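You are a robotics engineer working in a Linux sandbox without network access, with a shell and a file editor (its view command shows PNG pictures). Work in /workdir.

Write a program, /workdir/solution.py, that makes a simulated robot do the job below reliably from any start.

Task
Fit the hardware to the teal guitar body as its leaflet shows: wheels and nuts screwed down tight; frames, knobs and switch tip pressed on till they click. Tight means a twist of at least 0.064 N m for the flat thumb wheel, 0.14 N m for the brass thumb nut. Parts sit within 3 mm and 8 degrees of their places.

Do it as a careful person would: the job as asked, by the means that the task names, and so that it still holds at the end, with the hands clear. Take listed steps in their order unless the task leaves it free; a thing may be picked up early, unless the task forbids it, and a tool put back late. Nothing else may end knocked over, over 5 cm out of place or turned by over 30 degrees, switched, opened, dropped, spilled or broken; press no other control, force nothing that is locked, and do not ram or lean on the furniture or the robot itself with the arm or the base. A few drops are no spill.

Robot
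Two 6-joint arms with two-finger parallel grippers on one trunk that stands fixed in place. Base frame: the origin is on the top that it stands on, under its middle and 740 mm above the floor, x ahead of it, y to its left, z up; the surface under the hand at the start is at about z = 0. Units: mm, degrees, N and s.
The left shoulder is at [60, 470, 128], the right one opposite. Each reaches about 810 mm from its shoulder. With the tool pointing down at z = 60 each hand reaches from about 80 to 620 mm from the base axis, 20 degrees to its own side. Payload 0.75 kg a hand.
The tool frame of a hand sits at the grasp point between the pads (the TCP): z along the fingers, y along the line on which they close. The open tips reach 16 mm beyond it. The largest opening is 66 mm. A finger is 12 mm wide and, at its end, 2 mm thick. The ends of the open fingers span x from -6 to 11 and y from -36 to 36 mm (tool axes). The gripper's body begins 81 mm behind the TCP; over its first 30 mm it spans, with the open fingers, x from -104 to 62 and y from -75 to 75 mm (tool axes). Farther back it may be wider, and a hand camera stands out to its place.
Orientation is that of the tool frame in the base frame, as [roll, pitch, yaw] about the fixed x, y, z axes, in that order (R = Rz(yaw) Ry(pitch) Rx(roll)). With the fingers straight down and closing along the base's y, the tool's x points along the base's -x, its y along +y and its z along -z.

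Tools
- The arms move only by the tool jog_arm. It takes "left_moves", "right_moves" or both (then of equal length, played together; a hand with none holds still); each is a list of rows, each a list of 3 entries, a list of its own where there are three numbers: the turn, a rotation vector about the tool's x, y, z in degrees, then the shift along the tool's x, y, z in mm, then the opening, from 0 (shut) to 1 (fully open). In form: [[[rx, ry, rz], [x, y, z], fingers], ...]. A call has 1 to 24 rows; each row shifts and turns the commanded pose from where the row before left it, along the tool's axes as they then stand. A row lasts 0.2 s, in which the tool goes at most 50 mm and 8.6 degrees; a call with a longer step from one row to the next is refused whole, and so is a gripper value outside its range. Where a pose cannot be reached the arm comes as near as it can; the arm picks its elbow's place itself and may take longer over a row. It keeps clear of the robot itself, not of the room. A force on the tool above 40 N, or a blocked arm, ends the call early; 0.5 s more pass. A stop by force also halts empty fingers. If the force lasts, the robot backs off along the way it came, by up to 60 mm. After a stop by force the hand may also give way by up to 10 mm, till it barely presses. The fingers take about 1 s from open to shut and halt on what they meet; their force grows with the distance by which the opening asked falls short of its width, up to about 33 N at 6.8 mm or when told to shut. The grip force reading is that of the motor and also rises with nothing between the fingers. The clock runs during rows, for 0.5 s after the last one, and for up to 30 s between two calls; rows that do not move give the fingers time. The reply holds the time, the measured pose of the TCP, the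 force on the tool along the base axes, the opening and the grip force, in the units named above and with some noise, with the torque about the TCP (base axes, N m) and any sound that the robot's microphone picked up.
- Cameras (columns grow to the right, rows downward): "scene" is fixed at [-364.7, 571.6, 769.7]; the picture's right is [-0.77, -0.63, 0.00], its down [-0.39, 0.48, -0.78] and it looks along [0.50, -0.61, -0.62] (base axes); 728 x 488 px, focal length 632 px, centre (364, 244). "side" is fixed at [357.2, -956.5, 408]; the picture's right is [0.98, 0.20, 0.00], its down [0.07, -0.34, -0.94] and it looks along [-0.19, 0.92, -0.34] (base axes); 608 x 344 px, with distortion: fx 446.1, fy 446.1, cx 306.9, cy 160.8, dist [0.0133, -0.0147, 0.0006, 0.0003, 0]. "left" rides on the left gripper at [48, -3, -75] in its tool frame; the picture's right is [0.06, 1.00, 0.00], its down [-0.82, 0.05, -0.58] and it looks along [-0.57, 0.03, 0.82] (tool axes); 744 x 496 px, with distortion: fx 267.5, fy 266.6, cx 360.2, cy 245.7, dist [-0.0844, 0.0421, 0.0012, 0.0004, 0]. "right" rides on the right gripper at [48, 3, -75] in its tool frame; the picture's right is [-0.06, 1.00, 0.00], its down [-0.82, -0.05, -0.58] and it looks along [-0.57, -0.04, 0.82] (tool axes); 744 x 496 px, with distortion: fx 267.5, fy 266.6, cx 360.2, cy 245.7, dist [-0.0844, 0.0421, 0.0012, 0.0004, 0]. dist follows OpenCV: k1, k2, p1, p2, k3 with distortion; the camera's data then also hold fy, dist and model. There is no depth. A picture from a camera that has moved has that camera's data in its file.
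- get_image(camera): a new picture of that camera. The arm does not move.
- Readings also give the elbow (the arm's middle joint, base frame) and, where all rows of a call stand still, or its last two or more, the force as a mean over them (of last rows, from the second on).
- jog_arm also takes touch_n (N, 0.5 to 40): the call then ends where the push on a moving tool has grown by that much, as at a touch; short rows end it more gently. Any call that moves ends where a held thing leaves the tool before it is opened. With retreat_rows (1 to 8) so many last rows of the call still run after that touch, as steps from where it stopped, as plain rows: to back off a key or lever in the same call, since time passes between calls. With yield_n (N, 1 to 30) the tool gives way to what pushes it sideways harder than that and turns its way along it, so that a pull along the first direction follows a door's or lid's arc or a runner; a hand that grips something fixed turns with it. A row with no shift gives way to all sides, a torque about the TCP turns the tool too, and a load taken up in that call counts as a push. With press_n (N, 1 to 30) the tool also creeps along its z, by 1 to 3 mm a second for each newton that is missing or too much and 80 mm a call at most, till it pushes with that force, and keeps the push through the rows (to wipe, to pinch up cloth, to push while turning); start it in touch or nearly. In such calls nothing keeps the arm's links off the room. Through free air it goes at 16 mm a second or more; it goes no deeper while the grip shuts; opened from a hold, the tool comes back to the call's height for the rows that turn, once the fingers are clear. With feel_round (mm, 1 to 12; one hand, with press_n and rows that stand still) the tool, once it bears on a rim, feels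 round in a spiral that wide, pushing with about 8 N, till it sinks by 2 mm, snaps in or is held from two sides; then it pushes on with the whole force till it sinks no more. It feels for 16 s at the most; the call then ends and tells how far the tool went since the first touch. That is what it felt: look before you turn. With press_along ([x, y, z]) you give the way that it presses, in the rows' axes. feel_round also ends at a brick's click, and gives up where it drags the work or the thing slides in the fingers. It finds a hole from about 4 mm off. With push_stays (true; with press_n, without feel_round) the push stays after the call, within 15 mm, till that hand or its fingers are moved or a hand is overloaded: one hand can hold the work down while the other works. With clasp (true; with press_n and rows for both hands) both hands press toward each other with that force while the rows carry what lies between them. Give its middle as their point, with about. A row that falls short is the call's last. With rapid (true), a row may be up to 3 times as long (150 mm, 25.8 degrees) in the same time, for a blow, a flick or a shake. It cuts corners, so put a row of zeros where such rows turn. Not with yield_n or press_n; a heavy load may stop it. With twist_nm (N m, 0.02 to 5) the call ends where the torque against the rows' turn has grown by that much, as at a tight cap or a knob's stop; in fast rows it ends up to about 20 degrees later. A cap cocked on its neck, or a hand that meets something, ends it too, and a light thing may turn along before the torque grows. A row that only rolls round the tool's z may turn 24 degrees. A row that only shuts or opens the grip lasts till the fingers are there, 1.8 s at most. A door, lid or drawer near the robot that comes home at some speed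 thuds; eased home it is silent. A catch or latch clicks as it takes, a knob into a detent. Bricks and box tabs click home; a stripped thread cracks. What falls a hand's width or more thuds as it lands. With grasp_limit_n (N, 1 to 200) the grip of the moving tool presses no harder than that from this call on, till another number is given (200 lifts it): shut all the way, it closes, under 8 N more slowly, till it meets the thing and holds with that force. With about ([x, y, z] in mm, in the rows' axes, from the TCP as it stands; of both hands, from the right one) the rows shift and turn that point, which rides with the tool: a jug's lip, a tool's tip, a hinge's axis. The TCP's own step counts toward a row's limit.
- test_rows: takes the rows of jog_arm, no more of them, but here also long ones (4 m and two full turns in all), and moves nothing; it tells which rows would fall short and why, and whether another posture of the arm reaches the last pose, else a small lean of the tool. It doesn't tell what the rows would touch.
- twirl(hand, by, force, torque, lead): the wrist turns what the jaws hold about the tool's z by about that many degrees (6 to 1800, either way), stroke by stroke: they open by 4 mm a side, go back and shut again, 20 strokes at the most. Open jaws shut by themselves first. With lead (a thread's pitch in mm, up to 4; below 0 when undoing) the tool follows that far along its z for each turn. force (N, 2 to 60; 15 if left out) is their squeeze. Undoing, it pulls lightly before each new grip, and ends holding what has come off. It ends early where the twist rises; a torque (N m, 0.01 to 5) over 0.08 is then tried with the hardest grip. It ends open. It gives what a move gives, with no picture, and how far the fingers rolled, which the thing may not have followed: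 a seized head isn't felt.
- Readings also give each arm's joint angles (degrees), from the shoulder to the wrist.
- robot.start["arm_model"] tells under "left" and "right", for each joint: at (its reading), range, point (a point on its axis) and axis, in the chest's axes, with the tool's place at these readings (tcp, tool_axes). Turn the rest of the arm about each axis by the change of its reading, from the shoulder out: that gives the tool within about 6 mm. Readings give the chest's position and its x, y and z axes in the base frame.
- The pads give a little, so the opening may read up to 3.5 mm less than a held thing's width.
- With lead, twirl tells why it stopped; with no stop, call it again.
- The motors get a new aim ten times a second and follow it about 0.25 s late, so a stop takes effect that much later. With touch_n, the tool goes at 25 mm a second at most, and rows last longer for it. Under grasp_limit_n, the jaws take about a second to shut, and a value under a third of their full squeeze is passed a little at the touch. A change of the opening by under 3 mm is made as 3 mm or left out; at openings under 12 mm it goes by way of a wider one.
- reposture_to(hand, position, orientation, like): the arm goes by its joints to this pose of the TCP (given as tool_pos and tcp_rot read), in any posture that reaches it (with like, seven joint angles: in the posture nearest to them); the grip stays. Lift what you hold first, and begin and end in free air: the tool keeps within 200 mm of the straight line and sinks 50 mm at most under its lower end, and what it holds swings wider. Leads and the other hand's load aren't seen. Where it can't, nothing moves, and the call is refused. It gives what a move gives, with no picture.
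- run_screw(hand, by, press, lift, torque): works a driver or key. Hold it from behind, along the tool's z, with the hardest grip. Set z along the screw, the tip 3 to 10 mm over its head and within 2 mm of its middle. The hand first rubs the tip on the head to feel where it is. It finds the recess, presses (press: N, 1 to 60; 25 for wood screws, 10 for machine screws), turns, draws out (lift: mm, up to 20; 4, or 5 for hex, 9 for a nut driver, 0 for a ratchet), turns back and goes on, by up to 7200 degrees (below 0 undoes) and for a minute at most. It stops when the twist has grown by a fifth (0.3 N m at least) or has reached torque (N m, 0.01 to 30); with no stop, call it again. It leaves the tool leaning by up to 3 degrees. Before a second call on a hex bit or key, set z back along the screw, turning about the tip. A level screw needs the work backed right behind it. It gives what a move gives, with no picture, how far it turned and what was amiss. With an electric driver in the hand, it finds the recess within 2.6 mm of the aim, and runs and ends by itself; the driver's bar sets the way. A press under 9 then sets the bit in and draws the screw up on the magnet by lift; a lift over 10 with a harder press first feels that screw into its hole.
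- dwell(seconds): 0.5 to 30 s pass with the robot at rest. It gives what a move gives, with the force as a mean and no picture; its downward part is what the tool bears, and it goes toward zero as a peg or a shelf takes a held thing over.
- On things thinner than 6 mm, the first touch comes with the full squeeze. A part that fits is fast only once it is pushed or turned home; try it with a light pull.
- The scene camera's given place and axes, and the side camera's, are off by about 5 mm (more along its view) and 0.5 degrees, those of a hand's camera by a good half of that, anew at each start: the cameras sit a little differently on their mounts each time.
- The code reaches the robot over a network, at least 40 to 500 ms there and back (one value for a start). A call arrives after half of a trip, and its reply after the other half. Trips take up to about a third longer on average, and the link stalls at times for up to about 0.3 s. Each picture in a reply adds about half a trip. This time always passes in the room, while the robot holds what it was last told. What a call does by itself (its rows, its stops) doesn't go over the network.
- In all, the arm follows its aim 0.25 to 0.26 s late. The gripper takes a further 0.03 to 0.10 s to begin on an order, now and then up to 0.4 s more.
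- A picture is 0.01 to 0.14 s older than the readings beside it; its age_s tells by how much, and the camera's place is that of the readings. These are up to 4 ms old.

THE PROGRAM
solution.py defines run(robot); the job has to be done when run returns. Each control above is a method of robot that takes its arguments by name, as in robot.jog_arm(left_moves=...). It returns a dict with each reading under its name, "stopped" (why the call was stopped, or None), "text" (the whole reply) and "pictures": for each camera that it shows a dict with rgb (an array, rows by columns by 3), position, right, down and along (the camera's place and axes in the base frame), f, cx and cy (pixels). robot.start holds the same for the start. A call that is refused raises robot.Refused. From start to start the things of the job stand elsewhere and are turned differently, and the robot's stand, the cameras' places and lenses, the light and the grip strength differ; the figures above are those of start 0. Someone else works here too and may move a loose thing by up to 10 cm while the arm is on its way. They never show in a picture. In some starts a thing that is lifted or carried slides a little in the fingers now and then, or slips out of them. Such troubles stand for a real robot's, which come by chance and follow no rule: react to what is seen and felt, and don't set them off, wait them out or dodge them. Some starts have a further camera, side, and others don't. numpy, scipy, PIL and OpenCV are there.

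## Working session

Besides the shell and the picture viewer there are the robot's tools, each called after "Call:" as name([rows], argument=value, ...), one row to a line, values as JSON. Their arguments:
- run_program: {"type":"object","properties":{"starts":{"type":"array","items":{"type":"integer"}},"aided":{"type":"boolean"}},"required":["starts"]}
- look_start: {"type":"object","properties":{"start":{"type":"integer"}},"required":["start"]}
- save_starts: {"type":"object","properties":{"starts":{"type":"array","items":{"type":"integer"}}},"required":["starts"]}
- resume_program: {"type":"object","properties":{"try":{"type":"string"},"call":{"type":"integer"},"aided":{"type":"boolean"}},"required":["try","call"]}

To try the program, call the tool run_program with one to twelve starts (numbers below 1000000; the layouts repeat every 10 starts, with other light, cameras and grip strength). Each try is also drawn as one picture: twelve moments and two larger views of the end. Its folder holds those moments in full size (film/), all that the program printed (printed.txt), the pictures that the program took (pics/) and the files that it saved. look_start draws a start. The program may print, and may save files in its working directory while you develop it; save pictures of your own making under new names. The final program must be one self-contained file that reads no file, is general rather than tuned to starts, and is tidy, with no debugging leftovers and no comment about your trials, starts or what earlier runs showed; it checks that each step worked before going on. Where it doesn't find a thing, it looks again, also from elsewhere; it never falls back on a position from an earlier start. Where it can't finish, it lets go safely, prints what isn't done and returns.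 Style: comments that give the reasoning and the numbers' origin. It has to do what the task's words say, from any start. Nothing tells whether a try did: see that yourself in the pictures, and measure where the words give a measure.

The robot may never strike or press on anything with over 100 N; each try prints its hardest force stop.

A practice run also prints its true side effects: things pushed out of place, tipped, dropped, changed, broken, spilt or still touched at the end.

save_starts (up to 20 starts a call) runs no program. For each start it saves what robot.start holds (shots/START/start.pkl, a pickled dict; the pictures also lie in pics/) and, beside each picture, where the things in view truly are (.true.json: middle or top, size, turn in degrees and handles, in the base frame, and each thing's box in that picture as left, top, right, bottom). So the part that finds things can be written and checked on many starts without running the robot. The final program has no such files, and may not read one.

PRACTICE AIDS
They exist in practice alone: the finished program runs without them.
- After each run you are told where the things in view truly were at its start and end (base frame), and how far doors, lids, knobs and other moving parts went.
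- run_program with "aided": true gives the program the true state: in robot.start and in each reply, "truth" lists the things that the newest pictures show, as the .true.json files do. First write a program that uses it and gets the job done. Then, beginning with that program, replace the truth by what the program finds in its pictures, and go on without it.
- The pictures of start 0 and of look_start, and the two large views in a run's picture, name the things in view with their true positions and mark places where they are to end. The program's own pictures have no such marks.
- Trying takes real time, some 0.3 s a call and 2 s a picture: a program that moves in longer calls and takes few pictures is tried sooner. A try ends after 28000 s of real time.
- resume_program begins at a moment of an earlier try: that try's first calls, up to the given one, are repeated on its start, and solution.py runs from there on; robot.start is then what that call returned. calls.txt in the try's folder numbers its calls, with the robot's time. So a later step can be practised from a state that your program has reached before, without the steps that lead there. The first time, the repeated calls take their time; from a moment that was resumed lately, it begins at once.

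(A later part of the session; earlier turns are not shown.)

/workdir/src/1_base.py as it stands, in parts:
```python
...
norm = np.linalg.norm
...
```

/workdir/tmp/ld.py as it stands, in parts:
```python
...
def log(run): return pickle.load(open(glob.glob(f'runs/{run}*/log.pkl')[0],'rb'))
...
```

```bash
cd /workdir && ls runs | tail -30; for d in runs/023* runs/024*; do echo $d; grep -h "^\[[0-9]*\] tight\|not tight" $d/notes.txt | cut -c1-150; done; cat tmp/sub.py; cat tmp/s.sh
```

```text
020_start2
020_start4
021_start1
021_start4
021_start7
022_start20
022_start21
022_start22
022_start23
022_start25
022_start26
022_start27
022_start28
022_start29
023_start30
023_start32
023_start33
023_start34
023_start37
023_start39
023_start41
023_start46
024_start32
024_start33
024_start41
024_start55
024_start58
024_start59
024_start60
024_start64
runs/023_start30
[373] tight -26 [0.1, 0.14, 0.09, 0.1, 0.12, 0.16, 0.13, 0.19, 0.23, 0.23, 0.24, 0.38] 16.8 x 3.2 T[303.0, -104.0] yaw -64.0 tilt 0 z [46.0, 52.0]
[452] tight -14 [0.1, 0.07, 0.11, 0.12, 0.11, 0.13, 0.15, 0.19, 0.19, 0.19, 0.29, 0.39] 16.8 x 2.6 T[376.0, -105.0] yaw -66.0 tilt 0 z [46.0, 52.0]
[668] tight -47 [0.17, 0.13, 0.14, 0.06, 0.19, 0.21, 0.17, 0.23, 0.22, 0.26, 0.3, 0.39] 16.8 x 2.6 T[296.0, -154.0] yaw 156.0 tilt 0 z [57.0, 69.0]
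[798] tight -50 [0.14, 0.17, 0.13, 0.2, 0.2, 0.23, 0.23, 0.28, 0.34, 0.32, 0.3, 0.42] 17.0 x 3.5 T[377.0, -155.0] yaw -88.0 tilt 0 z [57.0, 69.0]
runs/023_start32
[369] tight -22 [0.09, 0.13, 0.11, 0.14, 0.2, 0.2, 0.2, 0.2, 0.23, 0.19, 0.3, 0.39] 16.9 x 1.9 T[303.0, -104.0] yaw -58.0 tilt 0 z [46.0, 52.0]
[441] tight -17 [0.11, 0.12, 0.16, 0.1, 0.16, 0.15, 0.13, 0.2, 0.18, 0.2, 0.16, 0.32] 16.9 x 3.6 T[376.0, -104.0] yaw -71.0 tilt 0 z [46.0, 52.0]
runs/023_start33
[344] tight -17 [0.1, 0.09, 0.11, 0.13, 0.17, 0.14, 0.18, 0.2, 0.2, 0.17, 0.27, 0.42] 16.8 x 2.1 T[302.0, -106.0] yaw -55.0 tilt 0 z [46.0, 52.0]
[422] tight -16 [0.09, 0.11, 0.11, 0.12, 0.15, 0.15, 0.18, 0.19, 0.18, 0.16, 0.23, 0.4] 16.8 x 4.4 T[376.0, -106.0] yaw -69.0 tilt 0 z [46.0, 52.0]
[597] tight -26 [0.05, 0.19, 0.13, 0.15, 0.24, 0.2, 0.17, 0.24, 0.29, 0.27, 0.34, 0.38] 16.8 x 2.8 T[296.0, -154.0] yaw 129.0 tilt 0 z [57.0, 69.0]
[720] tight -47 [0.18, 0.1, 0.17, 0.18, 0.19, 0.17, 0.25, 0.24, 0.28, 0.31, 0.3, 0.41] 16.8 x 3.3 T[378.0, -155.0] yaw 94.0 tilt 0 z [57.0, 69.0]
runs/023_start34
[348] tight -20 [0.08, -0.0, 0.08, 0.09, 0.07, 0.15, 0.21, 0.17, 0.16, 0.14, 0.24, 0.35] 16.8 x 2.5 T[303.0, -104.0] yaw -59.0 tilt 0 z [46.0, 52.0]
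[424] tight -11 [0.05, 0.13, 0.07, 0.11, 0.13, 0.13, 0.13, 0.17, 0.15, 0.14, 0.19, 0.32] 16.6 x 4.2 T[377.0, -104.0] yaw -64.0 tilt 0 z [46.0, 52.0]
[597] tight -17 [0.06, 0.09, 0.09, 0.14, 0.13, 0.2, 0.15, 0.18, 0.22, 0.3, 0.23, 0.37] 16.6 x 3.6 T[299.0, -152.0] yaw 123.0 tilt 0 z [57.0, 69.0]
[702] tight -35 [0.15, 0.13, 0.14, 0.14, 0.18, 0.14, 0.15, 0.25, 0.17, 0.26, 0.31, 0.37] 16.6 x 3.3 T[378.0, -154.0] yaw 108.0 tilt 0 z [57.0, 69.0]
runs/023_start37
[374] tight -17 [0.13, 0.16, 0.14, 0.12, 0.18, 0.18, 0.2, 0.18, 0.22, 0.23, 0.28, 0.39] 17.0 x 2.6 T[303.0, -104.0] yaw -54.0 tilt 0 z [46.0, 52.0]
[452] tight -14 [0.13, 0.1, 0.11, 0.15, 0.18, 0.17, 0.2, 0.16, 0.21, 0.15, 0.23, 0.39] 16.9 x 2.5 T[376.0, -105.0] yaw -67.0 tilt 0 z [46.0, 52.0]
[624] tight -43 [0.09, 0.14, 0.1, 0.22, 0.15, 0.19, 0.24, 0.22, 0.18, 0.36, 0.29, 0.41] 16.9 x 2.8 T[295.0, -154.0] yaw -68.0 tilt 0 z [57.0, 69.0]
[764] tight -44 [0.17, 0.13, 0.11, 0.17, 0.19, 0.21, 0.24, 0.23, 0.27, 0.25, 0.35, 0.37] 16.9 x 3.9 T[374.0, -157.0] yaw -174.0 tilt 0 z [57.0, 69.0]
runs/023_start39
[360] tight -23 [0.07, 0.1, 0.12, 0.07, 0.16, 0.2, 0.17, 0.2, 0.24, 0.23, 0.17, 0.35] 16.8 x 1.4 T[302.0, -105.0] yaw -63.0 tilt 0 z [46.0, 52.0]
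[424] tight -14 [0.11, 0.1, 0.09, 0.09, 0.15, 0.13, 0.15, 0.19, 0.16, 0.18, 0.17, 0.33] 16.5 x 0.8 T[375.0, -106.0] yaw -69.0 tilt 0 z [46.0, 52.0]
[589] tight -26 [0.17, 0.13, 0.18, 0.19, 0.18, 0.2, 0.23, 0.23, 0.3, 0.28, 0.34, 0.38] 16.8 x 2.4 T[295.0, -154.0] yaw -94.0 tilt 0 z [57.0, 69.0]
[686] tight -23 [0.13, 0.09, 0.09, 0.15, 0.18, 0.21, 0.21, 0.19, 0.26, 0.29, 0.35, 0.43] 17.1 x 1.4 T[374.0, -157.0] yaw -147.0 tilt 0 z [57.0, 69.0]
runs/023_start41
[366] tight -14 [0.12, 0.12, 0.1, 0.17, 0.13, 0.16, 0.21, 0.21, 0.23, 0.21, 0.24, 0.39] 16.8 x 1.7 T[303.0, -104.0] yaw -53.0 tilt 0 z [46.0, 52.0]
[438] tight -13 [0.08, 0.1, 0.1, 0.16, 0.1, 0.1, 0.18, 0.14, 0.24, 0.18, 0.21, 0.37] 16.8 x 3.9 T[377.0, -104.0] yaw -67.0 tilt 0 z [46.0, 52.0]
[676] tight -65 [0.08, 0.1, 0.13, 0.12, 0.11, 0.23, 0.23, 0.23, 0.28, 0.26, 0.36, 0.41] 16.8 x 1.9 T[298.0, -153.0] yaw 168.0 tilt 0 z [57.0, 69.0]
runs/023_start46
[327] tight 1 [0.14, 0.14, 0.14, 0.14, 0.18, 0.18, 0.22, 0.21, 0.2, 0.31] 16.8 x 2.7 T[302.0, -105.0] yaw -39.0 tilt 0 z [46.0, 52.0]
[403] tight -14 [0.13, 0.11, 0.14, 0.19, 0.19, 0.18, 0.19, 0.11, 0.22, 0.23, 0.24, 0.33] 16.8 x 2.9 T[376.0, -105.0] yaw -67.0 tilt 0 z [46.0, 52.0]
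[603] tight -23 [0.13, 0.15, 0.17, 0.17, 0.17, 0.18, 0.22, 0.19, 0.31, 0.28, 0.31, 0.37] 16.8 x 2.1 T[297.0, -154.0] yaw -92.0 tilt 0 z [57.0, 69.0]
[736] tight -23 [0.12, 0.13, 0.16, 0.16, 0.17, 0.21, 0.21, 0.22, 0.23, 0.29, 0.34, 0.36] 16.8 x 1.6 T[379.0, -155.0] yaw 26.0 tilt 0 z [57.0, 69.0]
runs/024_start32
[350] tight -17 [0.11, 0.12, 0.22, 0.17, 0.19, 0.2, 0.21, 0.17, 0.24, 0.18, 0.18, 0.32] 16.9 x 4.2 T[301.0, -106.0] yaw -56.0 tilt 0 z [46.0, 52.0]
[428] tight -17 [0.09, 0.12, 0.09, 0.12, 0.17, 0.18, 0.18, 0.15, 0.17, 0.23, 0.2, 0.31] 16.9 x 3.1 T[374.0, -108.0] yaw -71.0 tilt 0 z [46.0, 52.0]
[659] tight -146 [0.15, 0.23, 0.18, 0.19, 0.12, 0.15, 0.09, 0.08, 0.13, 0.25, 0.34, 0.37] 17.3 x 3.7 T[292.0, -156.0] yaw -125.0 tilt 0 z [57.0, 69.0]
[774] tight -50 [0.12, 0.09, 0.13, 0.17, 0.16, 0.21, 0.21, 0.3, 0.3, 0.34, 0.36, 0.39] 16.9 x 2.5 T[371.0, -160.0] yaw 45.0 tilt 0 z [57.0, 69.0]
runs/024_start33
[380] tight -13 [0.09, 0.12, 0.08, 0.14, 0.17, 0.12, 0.17, 0.2, 0.16, 0.22, 0.22, 0.39] 16.8 x 3.4 T[301.0, -106.0] yaw -51.0 tilt 0 z [46.0, 52.0]
[461] tight -14 [0.1, 0.14, 0.11, 0.12, 0.11, 0.12, 0.19, 0.18, 0.16, 0.19, 0.29, 0.39] 16.8 x 2.9 T[372.0, -109.0] yaw -68.0 tilt 0 z [46.0, 52.0]
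[634] tight -29 [0.05, 0.14, 0.15, 0.13, 0.15, 0.17, 0.28, 0.21, 0.29, 0.34, 0.34, 0.39] 16.8 x 1.9 T[289.0, -157.0] yaw 127.0 tilt 0 z [57.0, 69.0]
[751] tight -50 [0.15, 0.13, 0.13, 0.21, 0.22, 0.26, 0.24, 0.23, 0.28, 0.28, 0.28, 0.4] 16.8 x 3.8 T[364.0, -164.0] yaw 90.0 tilt 0 z [57.0, 69.0]
runs/024_start41
[336] tight -14 [0.07, 0.15, 0.16, 0.14, 0.17, 0.18, 0.2, 0.18, 0.21, 0.18, 0.26, 0.39] 16.8 x 3.0 T[301.0, -106.0] yaw -67.0 tilt 0 z [46.0, 52.0]
[407] tight -14 [0.15, 0.09, 0.12, 0.1, 0.16, 0.16, 0.16, 0.25, 0.23, 0.2, 0.25, 0.31] 16.5 x 2.9 T[373.0, -108.0] yaw -69.0 tilt 0 z [46.0, 52.0]
[637] tight -65 [0.14, 0.15, 0.14, 0.18, 0.07, 0.18, 0.2, 0.2, 0.16, 0.28, 0.36, 0.36] 16.8 x 1.8 T[294.0, -156.0] yaw 167.0 tilt 0 z [57.0, 69.0]
[781] tight -59 [0.14, 0.2, 0.19, 0.19, 0.24, 0.25, 0.34, 0.32, 0.3, 0.32, 0.35, 0.41] 17.4 x 2.2 T[371.0, -160.0] yaw 91.0 tilt 0 z [57.0, 69.0]
runs/024_start55
[342] tight -14 [0.13, 0.13, 0.16, 0.18, 0.15, 0.18, 0.19, 0.2, 0.22, 0.24, 0.24, 0.43] 16.8 x 3.9 T[301.0, -107.0] yaw -53.0 tilt 0 z [46.0, 52.0]
[422] tight -16 [0.11, 0.12, 0.11, 0.15, 0.19, 0.17, 0.17, 0.19, 0.14, 0.21, 0.21, 0.36] 16.8 x 5.2 T[374.0, -107.0] yaw -70.0 tilt 0 z [46.0, 52.0]
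[642] tight 85 [0.22, 0.35, 0.35, 0.39] 16.8 x 3.1 T[289.0, -160.0] yaw 74.0 tilt 0 z [57.0, 69.0]
[962] tight -62 [0.15, 0.16, 0.18, 0.2, 0.17, 0.21, 0.24, 0.23, 0.27, 0.34, 0.35, 0.41] 16.8 x 2.9 T[367.0, -164.0] yaw 124.0 tilt 0 z [57.0, 69.0]
runs/024_start58
[362] tight -13 [0.1, 0.11, 0.12, 0.13, 0.14, 0.13, 0.21, 0.21, 0.17, 0.23, 0.25, 0.35] 16.5 x 1.8 T[303.0, -104.0] yaw -52.0 tilt 0 z [46.0, 52.0]
[439] tight -14 [0.08, 0.14, 0.14, 0.15, 0.16, 0.2, 0.17, 0.16, 0.17, 0.19, 0.15, 0.3] 16.7 x 5.0 T[374.0, -107.0] yaw -68.0 tilt 0 z [46.0, 52.0]
[617] tight -47 [0.09, 0.13, 0.14, 0.16, 0.2, 0.19, 0.26, 0.23, 0.29, 0.29, 0.36, 0.36] 16.7 x 2.6 T[294.0, -156.0] yaw 108.0 tilt 0 z [57.0, 69.0]
[741] tight -26 [0.11, 0.15, 0.16, 0.16, 0.2, 0.24, 0.21, 0.25, 0.27, 0.31, 0.27, 0.37] 16.7 x 3.7 T[372.0, -159.0] yaw -65.0 tilt 0 z [57.0, 69.0]
runs/024_start59
[356] tight -5 [0.12, 0.11, 0.11, 0.15, 0.15, 0.16, 0.2, 0.22, 0.2, 0.21, 0.25, 0.37] 16.8 x 2.8 T[301.0, -106.0] yaw -43.0 tilt 0 z [46.0, 52.0]
[427] tight -14 [0.11, 0.13, 0.09, 0.12, 0.15, 0.17, 0.16, 0.16, 0.19, 0.19, 0.11, 0.31] 16.8 x 3.6 T[373.0, -108.0] yaw -68.0 tilt 0 z [46.0, 52.0]
[602] tight 46 [0.25, 0.2, 0.19, 0.11, 0.09, 0.03, 0.04, 0.04, 0.2, 0.34, 0.36, 0.38] 17.1 x 3.7 T[290.0, -159.0] yaw -97.0 tilt 0 z [57.0, 69.0]
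[723] tight -59 [0.15, 0.12, 0.11, 0.17, 0.18, 0.2, 0.18, 0.26, 0.17, 0.28, 0.31, 0.38] 16.8 x 2.8 T[366.0, -164.0] yaw -145.0 tilt 0 z [57.0, 69.0]
runs/024_start60
[332] tight -26 [0.14, 0.11, 0.11, 0.17, 0.14, 0.18, 0.18, 0.16, 0.24, 0.22, 0.29, 0.42] 17.0 x 3.3 T[300.0, -108.0] yaw -62.0 tilt 0 z [46.0, 52.0]
[412] tight -26 [0.11, 0.12, 0.11, 0.14, 0.12, 0.18, 0.13, 0.18, 0.19, 0.2, 0.3, 0.4] 17.0 x 3.5 T[373.0, -109.0] yaw -77.0 tilt 0 z [46.0, 52.0]
[624] tight -41 [0.16, 0.13, 0.12, 0.16, 0.18, 0.16, 0.23, 0.32, 0.3, 0.33, 0.32, 0.39] 17.0 x 1.5 T[293.0, -159.0] yaw 164.0 tilt 0 z [57.0, 69.0]
[746] tight -53 [0.14, 0.14, 0.26, 0.15, 0.16, 0.25, 0.22, 0.31, 0.3, 0.32, 0.33, 0.37] 17.0 x 2.7 T[368.0, -163.0] yaw -90.0 tilt 0 z [57.0, 69.0]
runs/024_start64
[348] tight -14 [0.08, 0.08, 0.1, 0.14, 0.1, 0.15, 0.13, 0.11, 0.18, 0.21, 0.17, 0.35] 16.8 x 2.9 T[300.0, -107.0] yaw -53.0 tilt 0 z [46.0, 52.0]
[423] tight -17 [0.02, 0.03, 0.1, 0.1, 0.13, 0.19, 0.16, 0.22, 0.16, 0.21, 0.27, 0.46] 16.8 x 3.0 T[373.0, -109.0] yaw -69.0 tilt 0 z [46.0, 52.0]
[577] tight -17 [0.16, 0.1, 0.15, 0.14, 0.16, 0.16, 0.14, 0.22, 0.21, 0.28, 0.35, 0.38] 16.8 x 3.8 T[291.0, -159.0] yaw 122.0 tilt 0 z [57.0, 69.0]
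[704] tight -38 [0.1, 0.11, 0.14, 0.18, 0.12, 0.15, 0.2, 0.25, 0.22, 0.27, 0.32, 0.37] 16.8 x 4.0 T[370.0, -162.0] yaw 105.0 tilt 0 z [57.0, 69.0]
import os; os.chdir('/workdir')
def sub(p,*pairs):
    s=open(p).read()
    for a,b in zip(pairs[::2],pairs[1::2]):
        if isinstance(a,tuple):
            i=s.index(a[0]); j=s.index(a[1],i) if a[1] else len(s); s=s[:i]+b+s[j:]
        else:
            assert a in s,a; s=s.replace(a,b)
    open(p,'w').write(s)
#!/bin/bash
# compact per-step summary: s.sh RUN
python3 - "$@" <<'P'
import sys,re,glob
for d in sorted(glob.glob(f'/workdir/runs/{sys.argv[1]}*')):
    out=[]; cur=None; L=open(d+'/notes.txt').read().split('\n')
    for l in L:
        m=re.match(r'\[(\d+)\] +(.*)',l)
        if not m:
            if 'Error' in l or 'Trouble:' in l: out.append(' !!'+l[:150])
            continue
        n,t=m.groups(); w=t.split()
        if w[0]=='=====': out.append(f' |{w[1]}' if w[1]!=cur else ''); cur=w[1]
        elif w[0]=='TROUBLE': out.append(f' @{n}!{re.sub(r"stopped in row .*?: ","",t[8:])[:28]}!')
        elif w[0] in('felt','reset','seek','shoved'): out.append({'felt':'f','reset':'r','seek':'s','shoved':'V'}[w[0]])
        elif t.startswith('put down'): out.append('P')
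        elif w[0]=='missing' and w[1]!='[]': out.append(' '+t)
        elif w[0]=='real': out.append(' '+t)
        elif w[0]=='REFUSED': out.append(' REFUSED')
    print(d.split('/')[-1]+':'+''.join(out))
P
```

```bash
cd /workdir && cat tmp/ld.py | head -60; cat > tmp/t20.py <<'E'
import pickle,glob,numpy as np
np.set_printoptions(precision=2,suppress=True,linewidth=200)
L=pickle.load(open('/workdir/runs/024_start32/log.pkl','rb'))
for n,name,k,r in L:
    if 590<=n<=630 and name=='jog_arm':
        s='right' if 'right_moves' in k else 'left'
        rows=k[s+'_moves']
        print(n,len(rows),round(sum(x[0][2] for x in rows),1),np.array(r[s+'_tool_pos']),np.array(r[s+'_force']),np.array(r[s+'_moment']),r[s+'_width'],r[s+'_grasp_force'])
E
python3 tmp/t20.py
```

```text
import pickle,glob,sys,time,os
os.chdir('/workdir')
for f in sorted(glob.glob('src/[0-9]*.py')): exec(compile(open(f).read(),f,'exec'))
exec(open('dev/harness.py').read())
class FakeRobot:
    def __init__(s,n=0): s.start=pickle.load(open(f'shots/{n}/start.pkl','rb'))
def log(run): return pickle.load(open(glob.glob(f'runs/{run}*/log.pkl')[0],'rb'))
def kept(run): return pickle.load(open(glob.glob(f'runs/{run}*/kept.pkl')[0],'rb'))
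def picof(k):
    p=Picture(k['data'],k['camera']);f=k['free'];p.free=(255*(f if f.ndim==2 else np.unpackbits(f).reshape(p.free.shape))).astype(np.uint8);p.tool=k['tool'];p.q=k['q'];return p
def mont(ims, cols, name='tmp/a.png'):
    h=max(i.shape[0] for i in ims); ww=max(i.shape[1] for i in ims)
    M=np.zeros(((len(ims)+cols-1)//cols*h,cols*ww,3),np.uint8)
    for k,i in enumerate(ims): M[k//cols*h:k//cols*h+i.shape[0],k%cols*ww:k%cols*ww+i.shape[1]]=i
    cv2.imwrite(name,M)
FakeRobot.dwell=lambda s,**k:s.start
FakeRobot.get_image=lambda s,**k:s.start
SCANS=['017_start0']+[f'018_start{n}' for n in (11,2,13,4,15,6,17,8,19)]
def scanset(run):
    """pictures re-located with the final calibration, body, truth"""
    import json
    B,cal=pickle.load(open(glob.glob(f'runs/{run}*/cal.pkl')[0],'rb')); arms={}
    n=int(run.split('start')[1])
    for side,off,m in cal: a=arms[side]=Arm(FakeRobot(n%20),side); a.offsets=off; a.mount=m
    P=[];T={}
    for k in kept(run):
        for t in k['truth'] or []: T[(t['name'],tuple(t['centre']))]=t
        if k['tag']=='scene': continue
        p=picof(k); p.side=k['side']; p.tag=k['tag']; arms[p.side].locate(p); P.append(p)
    return P,B,list(T.values()),arms
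590 2 3.0 [ 289.6 -154.4   74.3] [-2.6 -5.6  1.3] [-0.04 -0.05  0.16] 16.9 24.1
591 2 3.0 [ 289.8 -154.2   74.3] [-5.  -6.7  0. ] [ 0.27 -0.16  0.07] 16.9 25.0
592 2 3.0 [ 289.8 -153.7   74.2] [-3.6 -4.7  1.6] [-0.09 -0.01  0.16] 16.9 24.3
593 2 3.0 [ 290.  -153.4   74.2] [-4.5 -7.2  2.1] [ 0.3  -0.1   0.08] 16.9 23.9
594 2 3.0 [ 290.3 -153.2   74.2] [-5.3 -7.6  3.1] [ 0.27 -0.13  0.11] 16.9 23.7
595 2 3.0 [ 290.5 -153.    74.1] [-4.8 -7.5  3. ] [ 0.07 -0.11  0.21] 16.9 24.1
596 2 3.0 [ 290.7 -152.9   74.1] [-4.6 -7.   3.1] [ 0.   -0.07  0.17] 16.9 23.9
597 2 3.0 [ 291.  -152.7   74.1] [-5.5 -8.4  2.7] [ 0.23 -0.13  0.11] 16.9 23.9
598 2 3.0 [ 291.5 -152.7   74.1] [-3.1 -4.6  5. ] [-0.1   0.04  0.15] 16.9 23.8
599 2 3.0 [ 291.7 -152.6   74.1] [-3.5 -5.8  3. ] [-0.03  0.02  0.18] 16.6 24.4
600 2 3.0 [ 292.  -152.5   74.1] [-2.4 -5.4  3.8] [-0.08  0.    0.23] 16.6 23.7
601 2 3.0 [ 292.1 -152.3   73.9] [-3.9 -6.6  3. ] [ 0.13 -0.06  0.19] 16.6 24.3
602 2 3.0 [ 292.3 -152.2   73.9] [-3.1 -5.5  4.3] [0.  0.  0.2] 16.6 24.3
603 2 3.0 [ 292.7 -152.    74. ] [-3.8 -5.8  2.4] [0.15 0.01 0.2 ] 16.6 24.2
604 2 3.0 [ 292.9 -151.9   74. ] [-2.7 -5.2  3.7] [-0.02  0.11  0.27] 16.6 23.9
605 2 3.0 [ 293.2 -151.8   74. ] [-4.3 -5.9  2.5] [0.23 0.06 0.21] 16.9 24.6
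606 2 3.0 [ 293.6 -151.7   73.8] [-3.  -5.8  2.9] [0.19 0.1  0.22] 16.9 24.1
607 2 3.0 [ 293.8 -151.6   73.8] [-3.9 -6.   2.7] [0.   0.04 0.31] 16.9 23.5
608 2 3.0 [ 294.3 -151.7   73.8] [-5.8 -7.5  2. ] [0.23 0.06 0.24] 16.9 23.7
609 2 3.0 [ 294.5 -151.6   73.8] [-3.9 -5.6  3.2] [-0.03  0.01  0.31] 16.9 24.4
610 2 3.0 [ 294.9 -151.5   74. ] [-5.3 -7.2  3.2] [ 0.19 -0.02  0.24] 16.9 23.8
611 2 3.0 [ 295.2 -151.4   74. ] [-2.4 -4.9  3.6] [-0.1  -0.04  0.35] 16.9 23.6
612 2 3.0 [ 295.5 -151.2   73.9] [-1.9 -3.5  3.3] [-0.06 -0.01  0.3 ] 16.9 24.2
613 2 3.0 [ 296.  -150.9   73.9] [-3.2 -4.5  4.9] [-0.1  -0.01  0.25] 17.3 23.3
614 2 3.0 [ 296.6 -150.8   73.8] [-3.2 -4.3  1.8] [-0.07 -0.03  0.31] 17.3 24.3
615 2 3.0 [ 297.1 -150.6   73.8] [-2.6 -2.4  2.6] [-0.13 -0.01  0.31] 17.6 24.4
616 2 3.0 [ 297.6 -150.3   73.9] [-2.  -4.1  0.2] [0.09 0.01 0.24] 17.6 24.2
617 2 3.0 [ 298.1 -150.2   73.9] [-2.5 -2.8 -0.5] [ 0.21 -0.06  0.26] 17.6 23.9
618 2 3.0 [ 299.2 -150.1   74. ] [-0.8 -2.7  0.4] [0.   0.01 0.16] 17.6 23.9
619 2 3.0 [ 299.5 -150.1   74. ] [-0.6 -0.9 -0.3] [ 0.01 -0.05  0.11] 17.3 23.9
620 2 3.0 [ 300.8 -150.2   74. ] [1.  0.7 2.2] [-0.1   0.02  0.15] 16.9 24.2
621 2 3.0 [ 301.6 -150.2   74. ] [ 1.1  1.  -0.1] [-0.01  0.    0.13] 16.6 23.9
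622 2 3.0 [ 302.1 -150.3   74. ] [ 0.6  0.2 -0.6] [ 0.02 -0.12  0.12] 16.6 23.6
623 2 3.0 [ 302.7 -150.2   74. ] [ 0.9 -1.8 -0.1] [ 0.12 -0.13  0.23] 16.2 23.8
624 2 3.0 [ 303.6 -150.3   73.9] [1.3 0.3 0.7] [ 0.02 -0.09  0.26] 16.2 24.0
625 2 3.0 [ 304.1 -150.6   74. ] [1.8 0.2 0.7] [ 0.05 -0.15  0.3 ] 16.2 23.9
626 2 3.0 [ 305. -151.   74.] [3.5 1.7 1.3] [-0.06 -0.13  0.16] 15.8 24.0
627 2 3.0 [ 306.3 -151.6   73.9] [5.2 4.4 0.3] [-0.11 -0.02 -0.06] 14.8 24.2
628 2 3.0 [ 311.9 -152.7   75.2] [-1.  -1.  -1.1] [ 0.06 -0.04  0.04] 0.0 19.3
629 2 -0.0 [ 311.7 -153.    76.2] [-1.2 -2.2 -0.4] [ 0.06 -0.05  0.02] 0.0 18.5
630 2 -0.1 [ 311.6 -153.2   76.3] [ 0.5  0.  -1.1] [ 0.04 -0.04  0.01] 0.0 19.3
```

```bash
cd /workdir && cat > tmp/t20.py <<'E'
import pickle,glob,numpy as np
from scipy.spatial.transform import Rotation
np.set_printoptions(precision=1,suppress=True,linewidth=200)
for d in sorted(glob.glob('/workdir/runs/024*')):
    L=pickle.load(open(d+'/log.pkl','rb')); out=[];p0=None;mx=0;gf=[]
    prev=None
    for n,name,k,r in L:
        if name!='jog_arm': continue
        s='right' if 'right_moves' in k else 'left'
        rows=k[s+'_moves']
        R=Rotation.from_euler('xyz',r[s+'_tcp_rot'],degrees=True).as_matrix()
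        if 'about' in k and rows[0][2]==0:
            x=k['about'][0]
            if p0 is None: p0=prev[0]+prev[1]@[x,0,12]; mx=0
            mx=max(mx,np.linalg.norm((r[s+'_tool_pos']+R@[x,0,12]-p0)[:2])); gf.append(r[s+'_grasp_force'])
        elif p0 is not None: out.append(mx); p0=None
        prev=(np.array(r[s+'_tool_pos']),R)
    print(d[-7:],np.median(gf),np.array(out))
E
python3 tmp/t20.py
```

```text
start32 24.0 [ 0.5  0.4  1.   1.9  1.6  1.   1.2  3.3  2.   0.9  0.6  1.   0.8  0.9  0.8 11.2  2.6  1.5  0.8  1.1  1.2  1.4  0.9  0.8  2.4]
start33 33.0 [1.  0.2 0.1 0.5 2.5 0.2 0.3 0.5 1.6 0.3 0.3 0.1 0.4 0.4 1.4 0.6 2.  0.2 0.1 0.3 1.4 0.7 0.5 0.5]
start41 29.0 [1.4 0.8 1.4 2.7 1.9 1.2 1.5 3.3 1.4 1.  1.1 0.9 1.4 1.4 1.  3.4 2.1 1.  1.5 1.2 1.  1.4 1.4 3.9]
start55 33.0 [1.5 0.1 0.1 0.3 1.6 0.2 0.6 1.1 2.  0.5 0.2 0.7 0.2 0.5 0.2 1.2 3.  0.2 0.5 0.6 0.4 0.6 0.3 1.4]
start58 33.0 [1.1 0.6 0.9 2.4 1.5 1.3 1.3 2.6 1.4 1.1 1.  0.8 0.6 1.1 0.7 2.5 1.7 1.1 0.8 1.  0.6 1.  0.5 1.6]
start59 29.0 [0.4 0.7 0.7 2.2 1.5 1.2 1.3 2.3 1.4 0.6 1.  0.9 0.4 1.2 0.7 2.9 1.5 0.8 1.1 0.7 1.1 0.8 0.6 2. ]
start60 27.9 [2.9 0.3 0.2 0.3 3.2 0.5 0.8 0.9 1.4 0.3 0.1 0.2 0.3 0.4 0.3 1.5 2.2 1.  0.6 0.3 0.4 0.5 0.3 0.6]
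start64 33.0 [2.1 0.4 0.2 0.5 1.7 0.4 0.6 1.2 1.4 0.3 0.7 0.1 0.5 1.  0.2 0.5 0.1 0.3 0.4 0.2 0.3 0.1 0.3 1.2]
```

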